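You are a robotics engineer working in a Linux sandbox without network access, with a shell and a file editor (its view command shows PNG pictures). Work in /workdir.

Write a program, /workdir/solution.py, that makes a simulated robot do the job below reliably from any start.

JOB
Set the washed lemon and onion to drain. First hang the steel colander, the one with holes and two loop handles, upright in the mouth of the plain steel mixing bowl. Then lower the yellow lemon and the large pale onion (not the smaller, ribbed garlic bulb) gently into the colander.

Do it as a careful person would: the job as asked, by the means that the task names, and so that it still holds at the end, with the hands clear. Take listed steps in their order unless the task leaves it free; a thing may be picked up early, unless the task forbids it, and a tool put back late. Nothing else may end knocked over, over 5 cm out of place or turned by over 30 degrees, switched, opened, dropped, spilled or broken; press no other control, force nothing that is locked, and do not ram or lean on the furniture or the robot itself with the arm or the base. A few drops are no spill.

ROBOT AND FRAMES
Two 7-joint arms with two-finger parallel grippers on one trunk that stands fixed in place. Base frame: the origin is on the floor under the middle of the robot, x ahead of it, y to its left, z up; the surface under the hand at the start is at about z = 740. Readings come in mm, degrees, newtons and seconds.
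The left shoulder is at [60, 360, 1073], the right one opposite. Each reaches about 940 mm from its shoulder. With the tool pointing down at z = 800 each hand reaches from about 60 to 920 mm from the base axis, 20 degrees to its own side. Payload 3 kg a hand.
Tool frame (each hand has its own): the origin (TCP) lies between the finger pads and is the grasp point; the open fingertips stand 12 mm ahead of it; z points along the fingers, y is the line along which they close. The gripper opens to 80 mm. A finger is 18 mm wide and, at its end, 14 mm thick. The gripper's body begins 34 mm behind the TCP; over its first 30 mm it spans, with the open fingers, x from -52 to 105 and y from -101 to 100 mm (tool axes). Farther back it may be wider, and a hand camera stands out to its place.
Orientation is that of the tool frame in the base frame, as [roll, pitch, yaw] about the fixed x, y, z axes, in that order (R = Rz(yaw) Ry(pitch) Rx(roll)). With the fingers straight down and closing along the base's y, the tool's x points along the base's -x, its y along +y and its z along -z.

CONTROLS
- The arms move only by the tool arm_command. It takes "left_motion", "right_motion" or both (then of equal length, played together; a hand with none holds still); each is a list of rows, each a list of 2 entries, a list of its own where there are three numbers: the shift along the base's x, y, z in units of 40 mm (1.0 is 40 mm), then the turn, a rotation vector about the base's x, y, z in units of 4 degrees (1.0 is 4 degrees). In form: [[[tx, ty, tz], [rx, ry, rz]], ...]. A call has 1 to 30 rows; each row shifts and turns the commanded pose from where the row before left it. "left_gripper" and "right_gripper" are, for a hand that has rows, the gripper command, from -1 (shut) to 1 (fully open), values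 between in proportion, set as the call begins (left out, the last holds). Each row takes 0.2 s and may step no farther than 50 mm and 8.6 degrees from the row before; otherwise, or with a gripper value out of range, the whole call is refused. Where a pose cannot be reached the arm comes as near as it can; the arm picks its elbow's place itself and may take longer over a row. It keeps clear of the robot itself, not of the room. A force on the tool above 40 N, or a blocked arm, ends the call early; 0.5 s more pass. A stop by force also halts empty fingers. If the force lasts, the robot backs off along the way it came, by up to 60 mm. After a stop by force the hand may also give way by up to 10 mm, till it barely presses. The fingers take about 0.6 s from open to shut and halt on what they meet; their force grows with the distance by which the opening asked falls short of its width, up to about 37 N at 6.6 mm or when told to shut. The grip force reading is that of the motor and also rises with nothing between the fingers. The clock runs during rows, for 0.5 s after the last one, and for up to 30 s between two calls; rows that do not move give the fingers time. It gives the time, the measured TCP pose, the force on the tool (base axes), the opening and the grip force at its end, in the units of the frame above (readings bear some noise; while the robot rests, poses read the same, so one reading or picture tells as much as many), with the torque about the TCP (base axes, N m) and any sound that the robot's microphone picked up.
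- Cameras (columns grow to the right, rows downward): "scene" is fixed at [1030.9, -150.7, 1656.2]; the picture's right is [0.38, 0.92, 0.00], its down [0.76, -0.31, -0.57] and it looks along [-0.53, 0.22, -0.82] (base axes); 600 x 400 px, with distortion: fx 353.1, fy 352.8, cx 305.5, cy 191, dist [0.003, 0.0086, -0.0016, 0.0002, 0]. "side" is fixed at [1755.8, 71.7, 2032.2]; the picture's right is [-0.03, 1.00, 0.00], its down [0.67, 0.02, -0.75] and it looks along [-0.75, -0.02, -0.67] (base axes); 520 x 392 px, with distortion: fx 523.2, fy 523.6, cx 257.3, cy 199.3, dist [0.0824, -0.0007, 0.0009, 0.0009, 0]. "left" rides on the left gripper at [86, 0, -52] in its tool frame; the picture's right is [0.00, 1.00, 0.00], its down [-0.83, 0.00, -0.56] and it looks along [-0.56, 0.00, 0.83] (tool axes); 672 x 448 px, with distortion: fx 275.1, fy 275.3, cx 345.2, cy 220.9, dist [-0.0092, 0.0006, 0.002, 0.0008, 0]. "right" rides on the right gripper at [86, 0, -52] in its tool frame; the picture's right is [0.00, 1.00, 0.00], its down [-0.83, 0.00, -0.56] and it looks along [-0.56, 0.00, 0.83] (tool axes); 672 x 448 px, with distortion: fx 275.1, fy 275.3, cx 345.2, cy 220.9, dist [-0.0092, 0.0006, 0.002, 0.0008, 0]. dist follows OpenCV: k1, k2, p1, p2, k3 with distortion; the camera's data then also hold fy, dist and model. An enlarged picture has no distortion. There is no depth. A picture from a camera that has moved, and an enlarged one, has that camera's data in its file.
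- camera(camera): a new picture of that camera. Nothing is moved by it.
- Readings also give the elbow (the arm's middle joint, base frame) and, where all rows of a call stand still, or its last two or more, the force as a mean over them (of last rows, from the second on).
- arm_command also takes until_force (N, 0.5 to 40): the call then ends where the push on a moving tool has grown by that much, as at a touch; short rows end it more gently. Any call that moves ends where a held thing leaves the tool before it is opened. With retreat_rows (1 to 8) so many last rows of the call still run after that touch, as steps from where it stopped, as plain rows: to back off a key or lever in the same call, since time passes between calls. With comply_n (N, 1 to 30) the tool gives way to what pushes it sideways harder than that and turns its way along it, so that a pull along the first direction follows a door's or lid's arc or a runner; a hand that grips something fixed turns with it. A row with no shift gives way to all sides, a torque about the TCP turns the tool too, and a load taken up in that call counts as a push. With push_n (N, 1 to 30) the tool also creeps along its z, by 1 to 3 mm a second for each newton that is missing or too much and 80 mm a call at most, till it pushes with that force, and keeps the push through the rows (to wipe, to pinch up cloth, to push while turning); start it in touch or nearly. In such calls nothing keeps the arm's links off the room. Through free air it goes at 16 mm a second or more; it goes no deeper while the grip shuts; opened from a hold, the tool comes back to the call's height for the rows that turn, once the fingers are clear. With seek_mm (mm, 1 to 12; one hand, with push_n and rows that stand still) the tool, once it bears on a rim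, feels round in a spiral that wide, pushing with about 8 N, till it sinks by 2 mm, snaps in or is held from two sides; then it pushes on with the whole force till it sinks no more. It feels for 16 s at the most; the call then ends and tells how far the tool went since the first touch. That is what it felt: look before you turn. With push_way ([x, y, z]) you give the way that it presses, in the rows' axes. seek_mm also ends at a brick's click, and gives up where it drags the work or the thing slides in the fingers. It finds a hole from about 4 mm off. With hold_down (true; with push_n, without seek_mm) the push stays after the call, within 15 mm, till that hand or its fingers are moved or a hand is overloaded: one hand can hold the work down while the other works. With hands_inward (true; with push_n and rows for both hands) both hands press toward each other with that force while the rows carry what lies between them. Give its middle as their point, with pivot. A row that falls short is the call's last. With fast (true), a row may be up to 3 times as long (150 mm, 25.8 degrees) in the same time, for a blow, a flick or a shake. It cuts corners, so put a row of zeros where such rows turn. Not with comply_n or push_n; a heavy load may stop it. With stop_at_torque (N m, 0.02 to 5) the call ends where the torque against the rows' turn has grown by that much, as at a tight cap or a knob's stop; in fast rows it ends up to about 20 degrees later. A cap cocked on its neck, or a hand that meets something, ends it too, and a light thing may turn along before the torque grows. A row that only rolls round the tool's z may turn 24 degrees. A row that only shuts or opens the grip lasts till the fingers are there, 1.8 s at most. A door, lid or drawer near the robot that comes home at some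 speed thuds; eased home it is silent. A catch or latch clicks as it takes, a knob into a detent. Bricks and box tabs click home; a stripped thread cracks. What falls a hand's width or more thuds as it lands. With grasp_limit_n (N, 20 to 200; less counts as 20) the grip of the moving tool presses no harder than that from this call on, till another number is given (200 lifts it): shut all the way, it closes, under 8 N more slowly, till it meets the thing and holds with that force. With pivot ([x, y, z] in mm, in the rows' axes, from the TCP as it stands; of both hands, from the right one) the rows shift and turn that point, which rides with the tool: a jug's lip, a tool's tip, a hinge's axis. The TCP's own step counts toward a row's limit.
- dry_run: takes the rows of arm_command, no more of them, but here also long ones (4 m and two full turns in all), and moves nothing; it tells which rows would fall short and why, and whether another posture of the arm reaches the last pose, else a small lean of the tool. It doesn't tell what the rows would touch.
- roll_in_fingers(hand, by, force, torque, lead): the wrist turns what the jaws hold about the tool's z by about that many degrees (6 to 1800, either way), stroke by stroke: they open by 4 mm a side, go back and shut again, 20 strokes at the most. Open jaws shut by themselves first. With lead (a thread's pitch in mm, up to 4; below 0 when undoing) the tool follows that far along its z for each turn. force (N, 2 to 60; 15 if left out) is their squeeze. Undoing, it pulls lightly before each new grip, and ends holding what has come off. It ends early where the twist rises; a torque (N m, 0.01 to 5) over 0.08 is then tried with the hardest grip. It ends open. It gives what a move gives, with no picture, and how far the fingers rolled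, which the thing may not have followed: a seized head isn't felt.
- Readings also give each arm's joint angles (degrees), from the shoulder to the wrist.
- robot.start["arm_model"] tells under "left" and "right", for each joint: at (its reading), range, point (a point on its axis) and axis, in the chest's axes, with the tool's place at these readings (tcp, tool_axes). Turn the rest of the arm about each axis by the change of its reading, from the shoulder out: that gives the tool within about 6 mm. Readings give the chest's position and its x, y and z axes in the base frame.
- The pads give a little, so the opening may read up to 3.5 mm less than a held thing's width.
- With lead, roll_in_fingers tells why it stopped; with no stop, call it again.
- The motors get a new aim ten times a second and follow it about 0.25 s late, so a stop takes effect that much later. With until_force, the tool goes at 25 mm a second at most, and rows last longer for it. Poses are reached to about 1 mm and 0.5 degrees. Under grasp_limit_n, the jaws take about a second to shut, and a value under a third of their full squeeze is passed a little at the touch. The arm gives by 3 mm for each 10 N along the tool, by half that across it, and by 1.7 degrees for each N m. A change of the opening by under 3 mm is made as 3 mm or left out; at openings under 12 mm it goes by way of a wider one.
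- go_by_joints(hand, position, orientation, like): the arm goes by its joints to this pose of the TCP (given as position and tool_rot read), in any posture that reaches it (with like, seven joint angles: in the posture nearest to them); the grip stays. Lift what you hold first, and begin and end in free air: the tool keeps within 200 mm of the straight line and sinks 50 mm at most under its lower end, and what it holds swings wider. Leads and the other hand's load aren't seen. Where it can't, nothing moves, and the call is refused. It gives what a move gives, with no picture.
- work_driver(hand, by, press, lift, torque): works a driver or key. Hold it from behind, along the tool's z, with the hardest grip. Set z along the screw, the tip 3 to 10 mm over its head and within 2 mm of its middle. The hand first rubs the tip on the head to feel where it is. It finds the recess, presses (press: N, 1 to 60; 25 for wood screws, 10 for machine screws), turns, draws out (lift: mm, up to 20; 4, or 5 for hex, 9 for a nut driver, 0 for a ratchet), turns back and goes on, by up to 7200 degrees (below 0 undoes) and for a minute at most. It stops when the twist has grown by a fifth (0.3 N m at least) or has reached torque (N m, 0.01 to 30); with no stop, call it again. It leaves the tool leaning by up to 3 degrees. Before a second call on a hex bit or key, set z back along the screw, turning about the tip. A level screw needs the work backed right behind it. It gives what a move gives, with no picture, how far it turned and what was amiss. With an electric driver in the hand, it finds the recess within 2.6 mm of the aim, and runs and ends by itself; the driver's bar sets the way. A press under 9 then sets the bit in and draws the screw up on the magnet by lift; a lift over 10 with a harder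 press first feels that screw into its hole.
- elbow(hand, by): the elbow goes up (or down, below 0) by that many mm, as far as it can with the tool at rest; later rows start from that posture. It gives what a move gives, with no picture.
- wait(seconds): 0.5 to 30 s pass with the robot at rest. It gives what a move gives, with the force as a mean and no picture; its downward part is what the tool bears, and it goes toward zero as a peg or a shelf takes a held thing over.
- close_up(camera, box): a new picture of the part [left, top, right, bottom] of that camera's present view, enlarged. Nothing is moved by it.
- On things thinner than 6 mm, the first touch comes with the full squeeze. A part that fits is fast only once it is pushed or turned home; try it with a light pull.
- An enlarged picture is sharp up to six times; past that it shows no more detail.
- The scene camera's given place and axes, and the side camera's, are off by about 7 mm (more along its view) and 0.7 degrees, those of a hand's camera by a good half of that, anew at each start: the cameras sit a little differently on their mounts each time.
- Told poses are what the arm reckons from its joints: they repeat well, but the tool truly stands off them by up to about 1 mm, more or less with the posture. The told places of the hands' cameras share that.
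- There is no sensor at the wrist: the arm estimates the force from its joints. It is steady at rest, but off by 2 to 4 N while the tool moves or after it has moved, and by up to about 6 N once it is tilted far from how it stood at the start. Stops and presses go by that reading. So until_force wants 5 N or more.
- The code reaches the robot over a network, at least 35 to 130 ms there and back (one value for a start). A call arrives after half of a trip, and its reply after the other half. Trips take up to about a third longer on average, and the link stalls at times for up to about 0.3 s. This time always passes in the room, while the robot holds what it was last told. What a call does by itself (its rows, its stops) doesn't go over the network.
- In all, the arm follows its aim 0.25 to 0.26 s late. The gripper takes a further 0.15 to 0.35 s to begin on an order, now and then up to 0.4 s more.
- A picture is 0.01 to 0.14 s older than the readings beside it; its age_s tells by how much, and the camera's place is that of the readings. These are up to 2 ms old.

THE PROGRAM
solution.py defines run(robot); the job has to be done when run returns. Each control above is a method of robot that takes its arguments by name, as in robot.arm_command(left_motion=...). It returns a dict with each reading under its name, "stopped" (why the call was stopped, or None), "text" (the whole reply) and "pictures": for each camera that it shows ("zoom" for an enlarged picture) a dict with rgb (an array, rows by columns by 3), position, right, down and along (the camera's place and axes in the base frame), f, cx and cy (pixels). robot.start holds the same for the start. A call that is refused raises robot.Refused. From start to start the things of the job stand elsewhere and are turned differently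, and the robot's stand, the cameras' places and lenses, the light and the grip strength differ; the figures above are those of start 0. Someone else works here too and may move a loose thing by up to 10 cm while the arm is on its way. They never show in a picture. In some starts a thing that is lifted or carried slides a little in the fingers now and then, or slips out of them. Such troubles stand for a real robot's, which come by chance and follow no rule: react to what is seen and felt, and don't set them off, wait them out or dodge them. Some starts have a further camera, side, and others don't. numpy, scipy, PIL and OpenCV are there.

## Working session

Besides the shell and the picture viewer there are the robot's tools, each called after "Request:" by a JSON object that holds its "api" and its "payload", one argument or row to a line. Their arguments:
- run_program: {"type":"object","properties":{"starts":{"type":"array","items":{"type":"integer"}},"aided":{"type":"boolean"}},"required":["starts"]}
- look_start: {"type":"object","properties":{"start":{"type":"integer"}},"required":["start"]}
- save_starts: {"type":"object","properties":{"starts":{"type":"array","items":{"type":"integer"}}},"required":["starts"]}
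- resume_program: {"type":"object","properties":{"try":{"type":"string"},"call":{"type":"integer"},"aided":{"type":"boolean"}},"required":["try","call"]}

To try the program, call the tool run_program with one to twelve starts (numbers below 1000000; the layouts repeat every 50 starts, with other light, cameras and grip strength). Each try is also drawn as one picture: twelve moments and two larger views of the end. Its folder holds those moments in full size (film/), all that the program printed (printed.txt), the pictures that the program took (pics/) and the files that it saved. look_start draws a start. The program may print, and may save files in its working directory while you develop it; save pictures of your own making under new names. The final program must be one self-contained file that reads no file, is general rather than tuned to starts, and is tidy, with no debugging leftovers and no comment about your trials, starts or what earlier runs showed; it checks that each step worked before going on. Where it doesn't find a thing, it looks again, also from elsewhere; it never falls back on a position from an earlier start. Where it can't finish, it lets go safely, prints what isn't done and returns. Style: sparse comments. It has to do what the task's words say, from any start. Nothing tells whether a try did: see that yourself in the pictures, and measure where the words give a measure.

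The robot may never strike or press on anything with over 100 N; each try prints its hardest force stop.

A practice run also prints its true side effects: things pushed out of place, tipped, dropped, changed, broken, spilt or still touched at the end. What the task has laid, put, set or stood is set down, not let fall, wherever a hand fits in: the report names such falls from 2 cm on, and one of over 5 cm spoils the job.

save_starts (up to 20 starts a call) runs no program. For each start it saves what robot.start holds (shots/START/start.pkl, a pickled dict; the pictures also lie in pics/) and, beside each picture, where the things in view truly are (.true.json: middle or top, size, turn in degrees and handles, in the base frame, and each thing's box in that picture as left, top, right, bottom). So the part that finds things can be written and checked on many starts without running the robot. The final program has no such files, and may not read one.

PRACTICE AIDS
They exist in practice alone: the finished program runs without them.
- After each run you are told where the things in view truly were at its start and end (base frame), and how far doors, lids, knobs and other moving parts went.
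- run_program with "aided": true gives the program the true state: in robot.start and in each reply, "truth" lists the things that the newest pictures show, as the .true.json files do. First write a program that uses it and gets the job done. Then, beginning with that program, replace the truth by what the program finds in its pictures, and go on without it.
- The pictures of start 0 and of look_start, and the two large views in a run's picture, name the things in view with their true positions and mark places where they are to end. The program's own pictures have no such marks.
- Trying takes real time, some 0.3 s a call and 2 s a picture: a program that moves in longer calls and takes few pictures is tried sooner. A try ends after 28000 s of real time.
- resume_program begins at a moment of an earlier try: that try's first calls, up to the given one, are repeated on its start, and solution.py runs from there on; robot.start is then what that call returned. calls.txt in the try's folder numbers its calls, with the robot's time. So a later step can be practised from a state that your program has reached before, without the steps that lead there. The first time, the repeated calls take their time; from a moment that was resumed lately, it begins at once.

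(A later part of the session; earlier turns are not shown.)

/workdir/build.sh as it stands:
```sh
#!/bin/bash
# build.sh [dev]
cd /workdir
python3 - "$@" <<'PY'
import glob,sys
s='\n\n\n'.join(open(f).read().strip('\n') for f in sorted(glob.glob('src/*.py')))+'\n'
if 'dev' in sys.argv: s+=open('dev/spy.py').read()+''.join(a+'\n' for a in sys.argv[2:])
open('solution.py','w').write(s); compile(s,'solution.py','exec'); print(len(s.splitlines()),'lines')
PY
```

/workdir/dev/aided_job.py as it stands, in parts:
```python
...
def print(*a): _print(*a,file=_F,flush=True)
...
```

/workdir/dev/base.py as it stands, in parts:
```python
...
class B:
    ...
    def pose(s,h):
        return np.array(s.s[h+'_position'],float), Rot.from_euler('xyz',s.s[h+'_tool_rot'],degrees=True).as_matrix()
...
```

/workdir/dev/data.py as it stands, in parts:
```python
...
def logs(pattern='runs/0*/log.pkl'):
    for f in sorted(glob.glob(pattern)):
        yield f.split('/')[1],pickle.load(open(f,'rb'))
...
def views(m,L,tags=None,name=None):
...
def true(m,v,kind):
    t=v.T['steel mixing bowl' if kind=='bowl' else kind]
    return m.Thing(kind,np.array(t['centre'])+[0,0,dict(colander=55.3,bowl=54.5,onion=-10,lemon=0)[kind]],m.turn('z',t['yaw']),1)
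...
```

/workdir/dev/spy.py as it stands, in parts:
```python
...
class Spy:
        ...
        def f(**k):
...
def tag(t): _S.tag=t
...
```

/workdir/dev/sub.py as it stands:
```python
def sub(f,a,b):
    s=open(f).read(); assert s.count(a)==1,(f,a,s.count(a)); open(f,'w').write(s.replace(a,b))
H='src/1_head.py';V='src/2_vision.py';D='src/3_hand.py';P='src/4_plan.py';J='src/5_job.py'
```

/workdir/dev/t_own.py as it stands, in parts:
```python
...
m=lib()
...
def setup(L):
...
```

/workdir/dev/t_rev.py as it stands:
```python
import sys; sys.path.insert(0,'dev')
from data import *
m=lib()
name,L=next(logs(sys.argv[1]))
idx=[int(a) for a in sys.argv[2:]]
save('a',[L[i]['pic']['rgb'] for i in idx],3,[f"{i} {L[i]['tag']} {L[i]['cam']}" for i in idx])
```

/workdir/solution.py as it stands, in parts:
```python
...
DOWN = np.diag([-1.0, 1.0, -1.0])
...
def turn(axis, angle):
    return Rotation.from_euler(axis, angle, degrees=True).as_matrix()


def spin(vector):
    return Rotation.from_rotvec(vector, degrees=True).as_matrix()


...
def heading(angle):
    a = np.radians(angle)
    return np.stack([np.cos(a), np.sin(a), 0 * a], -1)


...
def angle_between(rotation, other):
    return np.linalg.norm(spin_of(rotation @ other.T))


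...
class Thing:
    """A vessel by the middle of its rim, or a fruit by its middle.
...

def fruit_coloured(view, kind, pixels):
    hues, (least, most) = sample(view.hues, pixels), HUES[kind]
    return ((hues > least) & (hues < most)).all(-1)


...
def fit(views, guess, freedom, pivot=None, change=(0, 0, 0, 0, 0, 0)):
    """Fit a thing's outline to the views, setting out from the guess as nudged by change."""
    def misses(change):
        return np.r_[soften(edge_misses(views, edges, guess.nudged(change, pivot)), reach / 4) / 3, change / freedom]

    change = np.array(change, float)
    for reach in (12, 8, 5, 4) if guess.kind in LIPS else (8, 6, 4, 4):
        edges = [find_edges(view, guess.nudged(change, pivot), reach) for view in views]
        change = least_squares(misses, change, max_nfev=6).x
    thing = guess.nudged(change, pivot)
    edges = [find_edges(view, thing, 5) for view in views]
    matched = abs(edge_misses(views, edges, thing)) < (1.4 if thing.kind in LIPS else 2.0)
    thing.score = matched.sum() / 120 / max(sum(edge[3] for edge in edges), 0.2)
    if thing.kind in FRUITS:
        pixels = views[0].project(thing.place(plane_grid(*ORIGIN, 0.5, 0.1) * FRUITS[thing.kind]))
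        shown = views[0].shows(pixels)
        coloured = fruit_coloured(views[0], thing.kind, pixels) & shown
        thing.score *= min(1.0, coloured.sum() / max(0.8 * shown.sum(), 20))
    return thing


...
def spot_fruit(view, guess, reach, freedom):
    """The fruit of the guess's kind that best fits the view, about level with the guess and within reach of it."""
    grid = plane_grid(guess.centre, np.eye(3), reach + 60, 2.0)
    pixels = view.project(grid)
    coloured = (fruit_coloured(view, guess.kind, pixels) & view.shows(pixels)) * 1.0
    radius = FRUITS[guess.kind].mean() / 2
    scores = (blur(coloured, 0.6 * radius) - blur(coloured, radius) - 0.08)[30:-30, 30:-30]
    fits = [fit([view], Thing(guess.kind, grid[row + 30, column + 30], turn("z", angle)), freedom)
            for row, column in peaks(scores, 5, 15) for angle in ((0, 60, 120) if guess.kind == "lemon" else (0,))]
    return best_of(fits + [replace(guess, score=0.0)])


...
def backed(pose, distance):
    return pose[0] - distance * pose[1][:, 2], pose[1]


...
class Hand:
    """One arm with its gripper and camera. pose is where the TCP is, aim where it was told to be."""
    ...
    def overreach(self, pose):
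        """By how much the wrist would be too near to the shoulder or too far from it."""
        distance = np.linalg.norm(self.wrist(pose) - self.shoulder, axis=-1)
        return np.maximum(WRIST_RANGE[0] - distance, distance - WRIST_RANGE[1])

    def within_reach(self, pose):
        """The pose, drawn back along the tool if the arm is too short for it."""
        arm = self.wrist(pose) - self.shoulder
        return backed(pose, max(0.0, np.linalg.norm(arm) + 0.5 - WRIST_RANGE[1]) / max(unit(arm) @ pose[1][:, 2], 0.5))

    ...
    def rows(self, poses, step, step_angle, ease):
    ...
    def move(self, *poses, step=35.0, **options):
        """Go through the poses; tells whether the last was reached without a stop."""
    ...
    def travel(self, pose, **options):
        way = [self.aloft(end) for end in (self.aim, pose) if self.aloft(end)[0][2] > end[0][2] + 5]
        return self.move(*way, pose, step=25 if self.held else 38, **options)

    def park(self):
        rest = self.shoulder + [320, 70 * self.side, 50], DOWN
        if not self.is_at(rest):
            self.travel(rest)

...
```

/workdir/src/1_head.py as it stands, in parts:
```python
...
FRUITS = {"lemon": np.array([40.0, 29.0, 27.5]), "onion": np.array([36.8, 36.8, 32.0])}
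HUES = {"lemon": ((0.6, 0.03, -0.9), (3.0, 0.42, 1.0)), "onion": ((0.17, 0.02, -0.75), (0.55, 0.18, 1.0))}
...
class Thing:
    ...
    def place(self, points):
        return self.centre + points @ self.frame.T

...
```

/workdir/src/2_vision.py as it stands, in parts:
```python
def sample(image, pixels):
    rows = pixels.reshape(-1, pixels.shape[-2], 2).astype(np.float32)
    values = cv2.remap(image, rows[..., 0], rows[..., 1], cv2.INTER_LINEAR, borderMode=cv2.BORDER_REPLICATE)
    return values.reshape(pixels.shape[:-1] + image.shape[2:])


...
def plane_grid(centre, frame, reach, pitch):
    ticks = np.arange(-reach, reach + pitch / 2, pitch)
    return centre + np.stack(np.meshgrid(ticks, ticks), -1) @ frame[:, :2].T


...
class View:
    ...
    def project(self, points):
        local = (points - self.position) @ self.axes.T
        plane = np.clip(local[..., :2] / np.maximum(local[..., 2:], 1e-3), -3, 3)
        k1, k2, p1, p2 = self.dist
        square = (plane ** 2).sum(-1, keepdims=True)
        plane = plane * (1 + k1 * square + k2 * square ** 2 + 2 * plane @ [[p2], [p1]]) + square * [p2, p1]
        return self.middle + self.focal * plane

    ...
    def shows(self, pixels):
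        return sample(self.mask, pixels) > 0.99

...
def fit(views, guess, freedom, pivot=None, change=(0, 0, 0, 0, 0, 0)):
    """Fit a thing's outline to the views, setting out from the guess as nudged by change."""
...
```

```bash
cd /workdir && python3 dev/t_rev.py runs/034_start32/log.pkl 33 34 39 45 50 40 && cp view/a.png view/b.png && python3 dev/t_rev.py runs/034_start39/log.pkl 22 23 24 29 30 35
```

```text
(no output)
```

View /workdir/view/b.png

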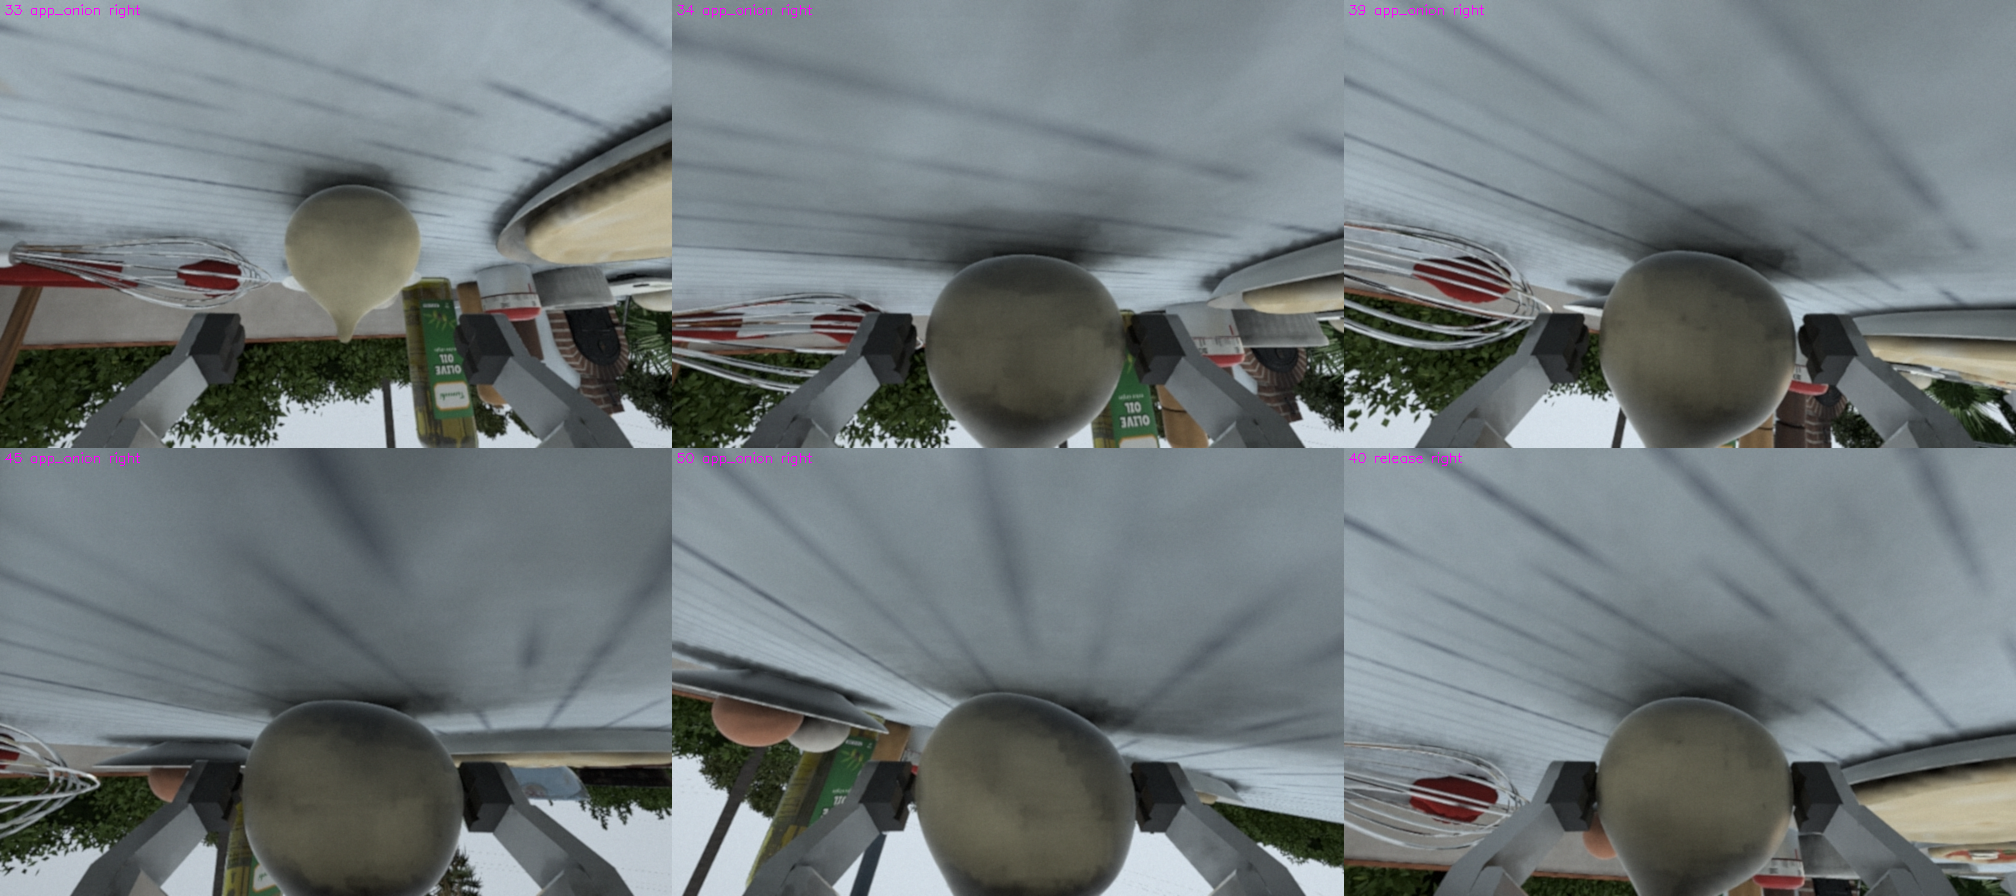

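```bash
cd /workdir && cat > dev/t_close.py <<'EOF'
import sys; sys.path.insert(0,'dev')
from t_own import *
for pat in sys.argv[1:]:
  for name,L in logs(pat):
    C,A=setup(L); out=[]
    for i,v in enumerate(A):
        if v is None or v.tag not in('app_onion','app_lemon'): continue
        k=v.tag[4:]; f=true(m,v,k)
        if np.linalg.norm(v.pose[0]-f.centre)>30: continue
        g=m.fit([v],f,m.LYING)
        px=v.project(g.place(m.plane_grid(*m.ORIGIN,0.5,0.1)*m.FRUITS[k])); Hh=m.sample(v.hues,px)[v.shows(px)]
        lo,hi=m.HUES[k]
        if k=='onion' or g.score<0.8: out.append(f"{k[:3]} s{g.score:.2f} med{np.round(np.median(Hh,0),2).tolist()} ok{np.round(((Hh>lo)&(Hh<hi)).mean(0),1).tolist()}")
    print(name[:3],name[9:],*out,flush=True)
EOF
python3 dev/t_close.py 'runs/034*/log.pkl' 'runs/026*/log.pkl' 'runs/025*/log.pkl'
```

```text
034 32 oni s0.17 med[0.23999999463558197, 0.09000000357627869, -0.7900000214576721] ok[1.0, 1.0, 0.1] oni s0.82 med[0.23999999463558197, 0.09000000357627869, -0.7099999785423279] ok[1.0, 1.0, 0.7] oni s0.20 med[0.23999999463558197, 0.09000000357627869, -0.7699999809265137] ok[1.0, 1.0, 0.2] oni s0.98 med[0.25, 0.09000000357627869, -0.6700000166893005] ok[1.0, 1.0, 0.9]
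034 39 oni s1.00 med[0.30000001192092896, 0.10999999940395355, -0.17000000178813934] ok[1.0, 1.0, 1.0]
034 8 oni s1.00 med[0.2800000011920929, 0.10000000149011612, -0.23999999463558197] ok[1.0, 1.0, 1.0]
026 100 oni s1.00 med[0.23999999463558197, 0.09000000357627869, -0.6299999952316284] ok[1.0, 1.0, 1.0]
026 101 lem s0.74 med[1.059999942779541, 0.23000000417232513, -0.699999988079071] ok[1.0, 1.0, 1.0] oni s1.00 med[0.25, 0.10000000149011612, -0.6899999976158142] ok[1.0, 1.0, 0.9]
026 102 oni s1.00 med[0.2800000011920929, 0.10000000149011612, -0.3400000035762787] ok[1.0, 1.0, 1.0]
026 103 oni s1.00 med[0.2800000011920929, 0.10000000149011612, -0.25] ok[1.0, 1.0, 1.0]
026 104 oni s1.00 med[0.2800000011920929, 0.10999999940395355, -0.3499999940395355] ok[1.0, 1.0, 1.0]
026 113 oni s1.00 med[0.28999999165534973, 0.10999999940395355, -0.27000001072883606] ok[1.0, 1.0, 1.0]
026 74 oni s1.00 med[0.2800000011920929, 0.10999999940395355, -0.3499999940395355] ok[1.0, 1.0, 1.0]
026 75 oni s1.00 med[0.27000001072883606, 0.10000000149011612, -0.20000000298023224] ok[1.0, 1.0, 1.0]
026 76 oni s1.00 med[0.2800000011920929, 0.10999999940395355, -0.18000000715255737] ok[1.0, 1.0, 1.0]
026 77 oni s1.00 med[0.28999999165534973, 0.10000000149011612, -0.23999999463558197] ok[1.0, 1.0, 1.0]
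026 78 oni s0.98 med[0.25, 0.09000000357627869, -0.6000000238418579] ok[1.0, 1.0, 1.0]
026 79 oni s1.00 med[0.2800000011920929, 0.10000000149011612, -0.3100000023841858] ok[1.0, 1.0, 1.0]
025 62 oni s0.97 med[0.2800000011920929, 0.10000000149011612, -0.25999999046325684] ok[1.0, 1.0, 1.0]
025 63 oni s1.00 med[0.28999999165534973, 0.10999999940395355, -0.23000000417232513] ok[1.0, 1.0, 1.0]
025 64 oni s1.00 med[0.25, 0.09000000357627869, -0.6700000166893005] ok[1.0, 1.0, 1.0]
025 65 oni s1.00 med[0.25999999046325684, 0.10000000149011612, -0.6399999856948853] ok[1.0, 1.0, 1.0]
025 66 lem s0.77 med[1.3200000524520874, 0.23999999463558197, -0.4399999976158142] ok[1.0, 1.0, 1.0] oni s1.00 med[0.2800000011920929, 0.10000000149011612, -0.3400000035762787] ok[1.0, 1.0, 1.0]
025 67 oni s0.97 med[0.25, 0.09000000357627869, -0.6299999952316284] ok[1.0, 1.0, 1.0]
025 68 oni s0.94 med[0.2800000011920929, 0.10999999940395355, -0.25] ok[1.0, 1.0, 1.0]
025 69 oni s1.00 med[0.2800000011920929, 0.10000000149011612, -0.23000000417232513] ok[1.0, 1.0, 1.0]
025 70 oni s1.00 med[0.2800000011920929, 0.10000000149011612, -0.33000001311302185] ok[1.0, 1.0, 1.0]
025 71 oni s0.95 med[0.25, 0.09000000357627869, -0.6200000047683716] ok[1.0, 1.0, 1.0]
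025 72 oni s0.37 med[0.23999999463558197, 0.09000000357627869, -0.7699999809265137] ok[1.0, 1.0, 0.3]
025 73 oni s1.00 med[0.2800000011920929, 0.09000000357627869, -0.25999999046325684] ok[1.0, 1.0, 1.0]
```

```bash
cd /workdir && python3 - <<'EOF'
import sys; sys.path.insert(0,'dev')
from sub import *
sub(V,'''def fruit_coloured(view, kind, pixels):
    hues, (least, most) = sample(view.hues, pixels), HUES[kind]
    return ((hues > least) & (hues < most)).all(-1)
''','''def fruit_coloured(view, fruit, pixels):
    hues, (least, most) = sample(view.hues, pixels), HUES[fruit.kind]
    hand_shadow = 0.7 * (np.linalg.norm(view.position - fruit.centre) < 180)
    return ((hues + [0, 0, hand_shadow] > least) & (hues < most)).all(-1)
''')
sub(V,"fruit_coloured(views[0], thing.kind, pixels)","fruit_coloured(views[0], thing, pixels)")
sub(V,"fruit_coloured(view, guess.kind, pixels)","fruit_coloured(view, guess, pixels)")
EOF
./build.sh; cat > dev/exp_tug.py <<'EOF'


np.set_printoptions(precision=1,suppress=True,linewidth=200)
def run(robot):
    global WRIST_RANGE
    h=Hand(robot,'right'); Hand(robot,'left').park()
    def tr(k):
        r=robot.camera(camera='right'); t=[t for t in r['truth'] if t['name']==k]
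        return t and Thing(k,np.array(t[0]['centre'])-[0,0,10*(k=='onion')],turn('z',t[0]['yaw']))
    WRIST_RANGE=(235,730)
    rot=spin(33*heading(25-90))@turn('z',70)@DOWN
    base=(np.array([925.,-200,830]),rot)
    h.travel(backed(base,100),opening=80)
    for lim in(714,716,717.5,718.5,719.2,720):
        WRIST_RANGE=(235,lim+0.5); p=h.within_reach(backed(base,-30)); p=h.within_reach(p); WRIST_RANGE=(235,730)
        d=robot.dry_run(right_motion=h.rows([p],400,45,False))['text']
        ok=h.move(backed(p,55),p,step=5,until_force=7); r=robot.wait(seconds=0.5)
        print(lim,'dry' if 'fall short' in d else 'ok',ok,h.pose[0]-p[0],round(angle_between(h.pose[1],p[1]),1),round(h.overreach(h.pose)+730,1),r['right_joint angles'],r['right_force'],r['clock'])
        h.move(backed(p,60))
    WRIST_RANGE=(235,716)
EOF
cat dev/exp_tug.py >> solution.py
```

```text
1162 lines
```

Request:
{"api": "run_program", "payload": {
  "starts": [6],
  "aided": true
}}

```text
start 6: the program ran to its end; ended at 44 s after 27 calls; force stops 0; side effects: none; picture: runs/035_start6/film.png
truly, at the start (base frame, mm): colander middle [509.0, 163.0, 796.0], turned 84.0 degrees; mixing bowl top [590.0, -120.0, 744.0], turned 0.0 degrees; lemon middle [797.0, -143.0, 768.0], turned -136.0 degrees; onion middle [632.0, -333.0, 779.0], turned 174.0 degrees; tomato middle [732.0, -424.0, 788.0]; steel mixing bowl middle [590.0, -120.0, 795.0], turned 0.0 degrees; tomato middle [738.0, -520.0, 788.0]; mushroom middle [837.0, -434.0, 782.0], turned 37.0 degrees; wooden spoon middle [840.0, -326.0, 747.0], turned 0.0 degrees; cherry tomato middle [850.0, -470.0, 776.0], turned 30.0 degrees; plain pizza base middle [840.0, 120.0, 750.0], turned 80.0 degrees; wooden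 board middle [840.0, -475.0, 751.0], turned 0.0 degrees; pizza pan middle [840.0, 120.0, 747.0], turned 0.0 degrees; mushroom middle [838.0, -550.0, 781.0], turned 38.0 degrees; piece of mozzarella middle [820.0, 359.0, 754.0], turned 71.0 degrees; piece of mozzarella middle [773.0, 409.0, 754.0], turned 114.0 degrees
truly, at the end (base frame, mm): colander middle [509.0, 163.0, 796.0], turned 84.0 degrees; mixing bowl top [590.0, -120.0, 744.0], turned 0.0 degrees; lemon middle [797.0, -143.0, 768.0], turned -136.0 degrees; onion middle [632.0, -333.0, 779.0], turned 174.0 degrees; wooden spoon middle [840.0, -326.0, 747.0], turned 0.0 degrees; whisk middle [1025.0, -280.0, 767.0], turned 90.0 degrees; tongs middle [1095.0, -294.0, 755.0], turned 90.0 degrees; egg middle [1077.0, -62.0, 766.0], turned -102.0 degrees; mushroom middle [837.0, -434.0, 782.0], turned 37.0 degrees; saucer middle [1075.0, -45.0, 750.0], turned 0.0 degrees; garlic bulb middle [941.0, -465.0, 788.0], turned 24.0 degrees; egg middle [1076.0, -14.0, 766.0], turned -102.0 degrees; cherry tomato middle [850.0, -470.0, 776.0], turned 30.0 degrees; tomato middle [732.0, -424.0, 788.0]; wooden board middle [840.0, -475.0, 751.0], turned 0.0 degrees; steel mixing bowl middle [590.0, -120.0, 795.0], turned 0.0 degrees
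714 ok True [-0.1 -0.4  0.8] 0.2 713.8 [4.6, 78.1, 12.2, 41.0, -1.3, 29.9, -65.1] [1.6, -1.1, 0.2] 13.0
716 ok True [0.7 0.2 0.2] 0.2 716.7 [5.1, 80.7, 12.3, 36.6, -1.6, 31.7, -65.0] [1.0, -1.5, -0.4] 18.5
717.5 ok True [0.7 1.3 0.9] 0.1 718.3 [5.6, 82.9, 12.4, 32.7, -1.9, 33.3, -64.9] [0.7, -2.0, -0.5] 24.1
718.5 ok True [0.7 0.8 0.5] 0.2 719.4 [6.5, 86.0, 11.6, 26.9, -0.8, 36.0, -65.2] [0.2, -1.3, -0.6] 29.9
719.2 ok True [-0.9  0.9  0.4] 0.2 718.5 [4.7, 84.8, 16.3, 30.0, -6.9, 34.5, -63.5] [0.9, -2.9, -0.9] 36.1
720 dry True [-1.  -0.3  0.4] 0.3 719.1 [5.1, 85.0, 14.9, 29.6, -4.6, 34.6, -65.0] [1.0, -1.6, 0.2] 42.8
```

```bash
cd /workdir && ls && cat build.sh && wc -l src/* && cat src/1_head.py
```

```text
build.sh
dev
old
pics
runs
shots
solution.py
src
start0
view
#!/bin/bash
# build.sh [dev]
cd /workdir
python3 - "$@" <<'PY'
import glob,sys
s='\n\n\n'.join(open(f).read().strip('\n') for f in sorted(glob.glob('src/*.py')))+'\n'
if 'dev' in sys.argv: s+=open('dev/spy.py').read()+''.join(a+'\n' for a in sys.argv[2:])
open('solution.py','w').write(s); compile(s,'solution.py','exec'); print(len(s.splitlines()),'lines')
PY
  200 src/1_head.py
  344 src/2_vision.py
  159 src/3_hand.py
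  184 src/4_plan.py
  267 src/5_job.py
 1154 total
"""Hang the colander in the mixing bowl, then lower the lemon and the onion into it.

Lengths are in mm and angles in degrees, in the base frame unless said otherwise.
A pose is a pair of position and rotation matrix.
"""
from dataclasses import dataclass, field, replace
from functools import cached_property
from itertools import chain, islice, product

import cv2
import numpy as np
from scipy.optimize import least_squares
from scipy.spatial.transform import Rotation

TABLE = 740.0
UP = np.array([0.0, 0.0, 1.0])
DOWN = np.diag([-1.0, 1.0, -1.0])
ORIGIN = (np.zeros(3), np.eye(3))

# How high a thing's reference point is over the table that it stands on.
HEIGHTS = {"colander": 111.5, "bowl": 109.5, "lemon": 28.2, "onion": 29.0}
# Vessels, as (radius, height over the rim). The lip is the inner edge of the rim's flange.
LIPS = {"colander": (101.3, -2.1), "bowl": (107.7, -3.3)}
WALLS = {"colander": np.array([(0, -92.5), (46, -92.5), (54, -89.5), (65, -80.5), (74.5, -70), (82, -59.5),
                               (89, -45), (94, -29.5), (97, -16.5), (99.5, -2.5), (104.5, -1)]),
         "bowl": np.array([(78, -80), (93, -60), (102, -40), (107, -20), (112.5, -1)])}
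WALL_SLOPE = 12.0
HANDLE = np.array([(104, -30), (116, -29), (127, -26), (132, -19), (132, -6),
                   (132, 6), (132, 19), (127, 26), (116, 29), (104, 30)])
NESTED_RISE = 13.5
HANG_DIP = 2.5
MOST_TILT = 9.0
# Fruit: half axes, and the least and most yellowness, redness and brightness against the table top.
FRUITS = {"lemon": np.array([40.0, 29.0, 27.5]), "onion": np.array([36.8, 36.8, 32.0])}
HUES = {"lemon": ((0.6, 0.03, -0.9), (3.0, 0.42, 1.0)), "onion": ((0.17, 0.02, -0.75), (0.55, 0.18, 1.0))}
# The least and most opening that shows a thing is held, and the squeeze in N.
GRIPS = {"colander": (1.2, 12, 200), "lemon": (42, 72, 20), "onion": (60, 78.5, 28)}
# How far back from a grip the hand stops for another look.
STAGES = {"colander": (130, 36, 0), "lemon": (120, 55, 0), "onion": (120, 55, 0)}
# Where the left camera stands and what it looks at in a search, with heights over the table. The right one mirrors it.
LOOKOUTS = [((500, 220, 520), (560, 220, 0)), ((630, 190, 450), (780, 190, 0)),
            ((480, 480, 460), (600, 620, 0)), ((420, 300, 400), (600, 0, 0))]
TRIES = 6
# A fruit beyond a firm grip's reach is drawn nearer by this much, while the hand straightens up by this angle.
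TUG_WAY, TUG_ANGLE = 50.0, 15.0

# How far a fit may shift and turn a thing, along and about x, y and z.
STANDING = np.array([50, 50, 0.5, 0.1, 0.1, 0.1])
ROUGH = np.array([50, 50, 4, 0.5, 0.5, 0.1])
LOOSE = np.array([30, 30, 10, 12, 12, 0.1])
PINCHED = np.array([5, 2, 5, 20, 15, 0.2])
LYING = np.array([30, 30, 0.5, 0.5, 0.5, 60])
CRADLED = np.array([30, 30, 4, 0.5, 0.5, 60])
GRIPPED = np.array([10, 2, 10, 1, 20, 10])

# The hand behind its fingers, as x, y and z ranges in the tool frame.
HAND_BOXES = [((-19, 19), (-95, 95), (-44, -34)), ((-20, 20), (-102, 102), (-111, -43)),
              ((-27, 27), (-50, 50), (-111, -50)), ((-52, -27), (-16, 16), (-88, -48)),
              ((72, 106), (-13, 13), (-80, -46))]
WRIST_BOX = ((-46, 46), (-46, 46), (-260, -105))
WRIST_RANGE = (235.0, 716.0)
WRIST_TURN = 140.0
CAMERA_MOUNT = np.array([86.0, 0.0, -52.0])
OPEN_PADS = np.array([(0.8, 44.8, 1.6), (0.8, -44.8, 1.6)])


class Unfinished(Exception):
    """A step can't be done."""


def unit(v):
    return v / np.linalg.norm(v, axis=-1, keepdims=True)


def turn(axis, angle):
    return Rotation.from_euler(axis, angle, degrees=True).as_matrix()


def spin(vector):
    return Rotation.from_rotvec(vector, degrees=True).as_matrix()


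def spin_of(matrix):
    return Rotation.from_matrix(matrix).as_rotvec(degrees=True)


def heading(angle):
    a = np.radians(angle)
    return np.stack([np.cos(a), np.sin(a), 0 * a], -1)


def bearing(v):
    return np.degrees(np.arctan2(v[1], v[0]))


def wrap(angle, period=360.0):
    return (angle + period / 2) % period - period / 2


def flat(v):
    return np.hypot(v[..., 0], v[..., 1])


def swing(axis):
    """The shortest rotation vector that takes the vertical to this axis."""
    about = np.cross(UP, axis)
    sine = np.linalg.norm(about)
    return about / max(sine, 1e-9) * np.degrees(np.arctan2(sine, axis[2]))


def angle_between(rotation, other):
    return np.linalg.norm(spin_of(rotation @ other.T))


def alike(pose, other, distance, angle):
    return np.linalg.norm(pose[0] - other[0]) < distance and angle_between(pose[1], other[1]) < angle


def corners(box, pose):
    return pose[0] + np.array(list(product(*box))) @ pose[1].T


def finger_boxes(opening):
    inner = opening / 2
    finger = [((-9, 9), (inner, inner + 14), (-6, 12)), ((-10, 10), (inner + 6, inner + 20), (-22, -6)),
              ((-10, 10), (inner + 12, inner + 26), (-34, -20))]
    return np.array(finger + [(x, (-y[1], -y[0]), z) for x, y, z in finger], float)


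def hand_boxes(opening):
    return np.vstack([HAND_BOXES, finger_boxes(opening)])


@dataclass
class Thing:
    """A vessel by the middle of its rim, or a fruit by its middle.

    The colander's handles and the lemon's long axis lie along the frame's x.
    The score tells how much of its outline a fit found, from 0 to 1.
    """
    kind: str
    centre: np.ndarray
    frame: np.ndarray = field(default_factory=lambda: np.eye(3))
    score: float = 0.0

    @property
    def tilt(self):
        return np.linalg.norm(swing(self.frame[:, 2]))

    @property
    def rise(self):
        return self.centre[2] - TABLE - HEIGHTS[self.kind]

    @property
    def shape(self):
        """The matrix that stretches a unit ball into the fruit."""
        return self.frame * FRUITS[self.kind] @ self.frame.T

    def distance(self, other):
        return np.linalg.norm(self.centre - other.centre)

    def place(self, points):
        return self.centre + points @ self.frame.T

    def ring(self, radius, height, angles):
        return self.place(radius * heading(angles) + height * UP)

    def outline(self, eye, angles):
        """Points on a vessel's lip, or on the edge of a fruit as seen from the eye."""
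        if self.kind in LIPS:
            return self.ring(*LIPS[self.kind], angles)
        eye = np.linalg.solve(self.shape, eye - self.centre)
        square = max(eye @ eye, 1.1)
        circle = heading(angles) @ spin(swing(unit(eye))).T * np.sqrt(1 - 1 / square) + eye / square
        return self.centre + circle @ self.shape

    def carried(self, begin, end):
        """Where the thing is once a frame fixed to it has gone from one pose to the other."""
        rotation = end[1] @ begin[1].T
        return replace(self, centre=end[0] + rotation @ (self.centre - begin[0]), frame=rotation @ self.frame)

    def nudged(self, change, pivot=None):
        """Shifted and turned by six numbers, in the pivot's axes or about its own middle."""
        origin, axes = pivot or (self.centre, np.eye(3))
        return self.carried((origin, axes), (origin + axes @ change[:3], axes @ spin(change[3:])))

    def surface(self):
        if self.kind in FRUITS:
            circle = heading(np.arange(0, 360, 15.0))
            ball = np.vstack([np.cos(a) * circle + np.sin(a) * UP for a in np.radians(range(-75, 76, 25))])
            return self.place(ball * (FRUITS[self.kind] + [3, 0, 2]))
        points = [self.ring(radius + 2, height + 1, np.arange(0, 360, 4.0)) for radius, height in WALLS[self.kind]]
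        if self.kind == "colander":
            loop = np.c_[HANDLE, np.zeros(len(HANDLE))]
            points.append(self.place(np.vstack([loop, -loop])))
        return np.vstack(points)


def standing(kind, place):
    return Thing(kind, np.array([place[0], place[1], TABLE + HEIGHTS[kind]]))
```

```bash
cd /workdir && cat src/4_*.py
```

```text
@dataclass(order=True)
class Plan:
    """A pose for a hand, with the opening for a grip or, for a release, how much lower it may feel its way.

    A tug is a grip that is only good for drawing a fruit nearer.
    """
    cost: float
    pose: tuple = field(compare=False)
    opening: float = 0.0
    depth: float = 0.0
    tug: bool = False


def strain(hand, pose):
    """A cost for coming near the ends of the arm's reach or of the wrist's turn."""
    off = hand.split(pose)[2]
    return max(0, hand.overreach(pose) + 60) / 3 + off / 12 + max(0, off - 110)


def overhang(pose):
    """A cost for holding the colander by a side that is near the table's front edge."""
    return max(0.0, 480 - pose[0][0]) / 4


def box_edges(boxes, spacing):
    points = []
    for box in boxes:
        ticks = [np.linspace(low, high, int(np.ceil((high - low) / spacing)) + 1) for low, high in box]
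        grid = np.stack(np.meshgrid(*ticks), -1).reshape(-1, 3)
        points.append(grid[((grid == box[:, 0]) | (grid == box[:, 1])).sum(1) >= 2])
    return np.vstack(points)


def hand_gaps(hand, pose, opening, points, arm_radius=68):
    """Each point's distance from the hand on its way in along its z, and from the forearm with its wrist motor."""
    boxes = np.vstack([hand_boxes(opening), [WRIST_BOX]])
    boxes[:, 2, 0] = -260
    local = ((points - pose[0]) @ pose[1])[:, None]
    beyond = np.maximum(boxes[..., 0] - local, local - boxes[..., 1])
    gaps = (np.linalg.norm(np.maximum(beyond, 0), axis=2) + np.minimum(beyond.max(2), 0)).min(1)
    wrist = hand.wrist(pose)
    forearm = unit(hand.shoulder + 150 * UP - wrist)
    motor = wrist + 80 * hand.side * unit(np.cross(forearm, pose[1][:, 2]))
    for end, length in ((wrist, 300), (motor, 120)):
        nearest = end + np.clip((points - end) @ forearm, 0, length)[:, None] * forearm
        gaps = np.minimum(gaps, np.linalg.norm(points - nearest, axis=1) - arm_radius)
    return gaps


def lowest(pose, opening):
    return pose[0][2] + (hand_boxes(opening) * pose[1][2][:, None]).min(2).sum(1).min()


def plan_pinches(hand, colander, bowl):
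    """Pinches of the colander's wall, clear of its handles and with the flange behind the pads."""
    plans, solid = [], bowl.surface()
    for angle, flip in product(np.arange(0, 360, 10.0), (90, -90)):
        off_side = abs(wrap(angle - 90, 180))
        pose = (colander.ring(98.0, -11.5, angle),
                colander.frame @ turn("z", angle) @ turn("y", WALL_SLOPE) @ turn("z", flip) @ DOWN)
        if off_side > 50 or not hand.may_reach(pose) or lowest(pose, 36) < TABLE + 8:
            continue
        gap = min(hand_gaps(hand, pose, opening, solid).min() for opening in (36, 3))
        hangs = plan_hangs(hand, colander.carried(pose, ORIGIN), pose, bowl)
        if gap > 0 and hangs:
            cost = off_side / 2 + max(0, 30 - gap) - pose[0][2] + strain(hand, pose) + overhang(pose)
            plans.append(Plan(cost + hangs[0].cost / 2, pose, opening=36))
    return plans


def plan_hangs(hand, held, start, bowl):
    """Poses that hold the colander in the bowl's mouth, as low as the outer finger allows."""
    plans = []
    outward = unit(-held.centre @ held.frame * [1, 1, 0])
    dip = spin(HANG_DIP * np.cross(outward, UP))
    for angle in range(0, 360, 10):
        rotation = turn("z", angle) @ dip @ held.frame.T
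        pose = (bowl.centre + NESTED_RISE * UP - rotation @ held.centre, rotation)
        pose = shifted(pose, max(0.0, bowl.centre[2] + 2 - lowest(pose, 3)) * UP)
        if hand.may_reach(pose):
            swivel = abs(hand.split(pose)[0] - hand.split(start)[0])
            plans.append(Plan(strain(hand, pose) + overhang(pose) + swivel / 4, pose))
    return sorted(plans)


def crowding(hand, pose, opening, solid, clutter, arm_radius=68):
    """A cost for coming near other things. It is infinite where the solid ones might be touched."""
    gap = hand_gaps(hand, pose, opening, solid, arm_radius).min()
    if gap < 2:
        return np.inf
    return max(0, 15 - gap) ** 2 / 4 + 2 * np.sqrt(np.clip(8 - hand_gaps(hand, pose, opening, clutter), 0, 20).sum())


def plan_grasps(hand, fruit, solid, clutter):
    """Grasps of a fruit round its widest part. For the onion the hand leans, to clear its pointed top."""
    lemon = fruit.kind == "lemon"
    pitches = (-30, -15, 0, 12, 22, 30, 38) if lemon else (-44, -36, -30, 30, 35, 38)
    plans = []
    for yaw, pitch, roll in product(range(0, 360, 10), pitches, (0, -8, 8, -15, 15, -21, 21)):
        if lemon:
            askew = abs(wrap(yaw - bearing(fruit.frame[:, 0]), 180))
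            opening, depth = min(80, 74 + askew / 5), 1.0 + np.hypot(pitch, roll) / 15
            cost = askew ** 2 / 40 + abs(pitch) / 4 + abs(roll) / 2
        else:
            opening, depth = 80, np.interp(abs(pitch), (30, 35, 38), (9.0, 5.5, 4.5))
            cost = 3 * depth + abs(pitch - 10) / 6 + abs(roll) / 2
        rotation = turn("z", yaw) @ turn("y", pitch) @ turn("x", roll) @ DOWN
        pose = (fruit.centre - depth * rotation[:, 2], rotation)
        headroom = lowest(pose, opening) - TABLE - max(0.0, fruit.rise - 5)
        if cost < 80 and headroom > 2.5 and hand.may_reach(pose):
            cost += max(0, 8 - headroom) + hand.split(pose)[2] / 12 + max(0, hand.overreach(pose) + 14)
            plans.append(Plan(cost + crowding(hand, pose, opening, solid, clutter), pose, opening=opening))
    return plans


def tugged(hand, pose, middle):
    """The pose after a tug at the fruit with that middle. The hand straightens up, so the wrist rises."""
    inward = heading(bearing(hand.shoulder - middle))
    rotation = spin(TUG_ANGLE * np.cross(inward, UP))
    return middle + TUG_WAY * inward + 2 * UP + rotation @ (pose[0] - middle), rotation @ pose[1]


def plan_tugs(hand, fruit, solid, clutter):
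    """Fingertip grips at the arm's full stretch, with the pads as near to the fruit's widest part as they get."""
    away = fruit.centre - hand.shoulder
    goal = fruit.centre - TUG_WAY * heading(bearing(away))
    if not 880 < np.linalg.norm(away) < 980 or flat(solid - goal).min() < 45:
        return []
    plans = []
    for lean, aside, yaw in product(range(27, 43, 3), range(-30, 31, 10), range(0, 360, 10)):
        rotation = spin(lean * heading(bearing(away) + aside - 90)) @ turn("z", yaw) @ DOWN
        widest = abs(unit(rotation[:, 1] @ fruit.shape) @ fruit.shape @ rotation)
        for shift in (-12, -6, 0, 6, 12):
            pose = hand.within_reach((fruit.centre - rotation @ [shift, 0, 11], rotation))
            off_pad = abs((fruit.centre - pose[0]) @ rotation - [0, 0, 3]) + widest - 8
            miss = np.linalg.norm(np.maximum(off_pad[::2], 0))
            headroom = lowest(pose, 80) - TABLE
            if miss < 14 and 2 * widest[1] < GRIPS[fruit.kind][1] - 2 and headroom > 3 and hand.may_reach(pose):
                cost = 50 + 5 * miss + max(0, 8 - headroom) + hand.split(pose)[2] / 12
                cost += max(crowding(hand, each, 80, solid, clutter, 57) for each in (pose, tugged(hand, pose, fruit.centre)))
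                plans.append(Plan(cost, pose, opening=80, tug=True))
    return plans


def resting_heights(points, inside, margin):
    """How high sets of points must be lifted to clear the colander and the fruit inside, in its frame."""
    ground = np.interp(flat(points) + margin, *WALLS["colander"].T) + margin
    for fruit in inside:
        half, turned = FRUITS[fruit.kind] + margin, turn("z", bearing(fruit.frame[:, 0]))
        cap = 1 - (((points - fruit.centre) @ turned[:, :2] / half[:2]) ** 2).sum(-1)
        ground = np.maximum(ground, np.where(cap > 0, fruit.centre[2] + half[2] * np.sqrt(abs(cap)), -np.inf))
    return (ground - points[..., 2]).max(-1)


def plan_releases(hand, colander, inside):
    """Poses that bring the held fruit lowest into the colander.

    The hand is as wide as the colander, so it has to lean: one end dips in, the other stays over the rim.
    A first fruit goes to one side, to leave room for the second.
    """
    inside = [fruit.carried((colander.centre, colander.frame), ORIGIN) for fruit in inside]
    body = box_edges(hand_boxes(hand.release_opening() + 5), 6) - hand.held.centre
    skin = hand.held.surface() - hand.held.centre
    mid_yaw = hand.mid_yaw(colander.centre) - bearing(colander.frame[:, 0])
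    yaw_now = hand.split(hand.aim)[0] - hand.mid_yaw(colander.centre)
    limits = np.array([50, 50, WRIST_TURN - 20, 24, 24])
    random = np.random.default_rng(0)
    trials = random.uniform(-limits, limits, (2000, 5))
    for spread in (0.12, 0.08, 0.05, 0.03, 0.02, 0.01):
        local = turn("ZXY", trials[:, 2:] + [mid_yaw, 0, 0]) @ DOWN
        places = np.c_[trials[:, :2], np.zeros(len(trials))]
        rest = resting_heights(places[:, None] + skin @ local.swapaxes(1, 2), inside, 0.0)
        limit = resting_heights(places[:, None] + body @ local.swapaxes(1, 2), inside, 3.0)
        middles = colander.place(places + np.outer(np.maximum(rest, limit), UP))
        rotations = colander.frame @ local
        positions = middles - rotations @ hand.held.centre
        costs = (middles[:, 2] + np.maximum(limit - rest, 0) / 4 + flat(trials[:, 3:]) / 10
                 + abs(trials[:, 2] - yaw_now) / 50 + np.maximum(hand.overreach((positions, rotations)) + 20, 0)
                 + (0 if inside else np.maximum(35 - flat(places), 0)))
        best = np.argsort(costs)[:60]
        nearby = np.repeat(trials[best], 8, 0) + spread * limits * random.normal(size=(480, 5))
        trials = np.clip(np.vstack([trials[best], nearby]), -limits, limits)
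    depths = np.clip(rest - limit + 3, 3, 10)
    return [Plan(costs[i], (positions[i], rotations[i]), depth=depths[i]) for i in best[::6]]
```

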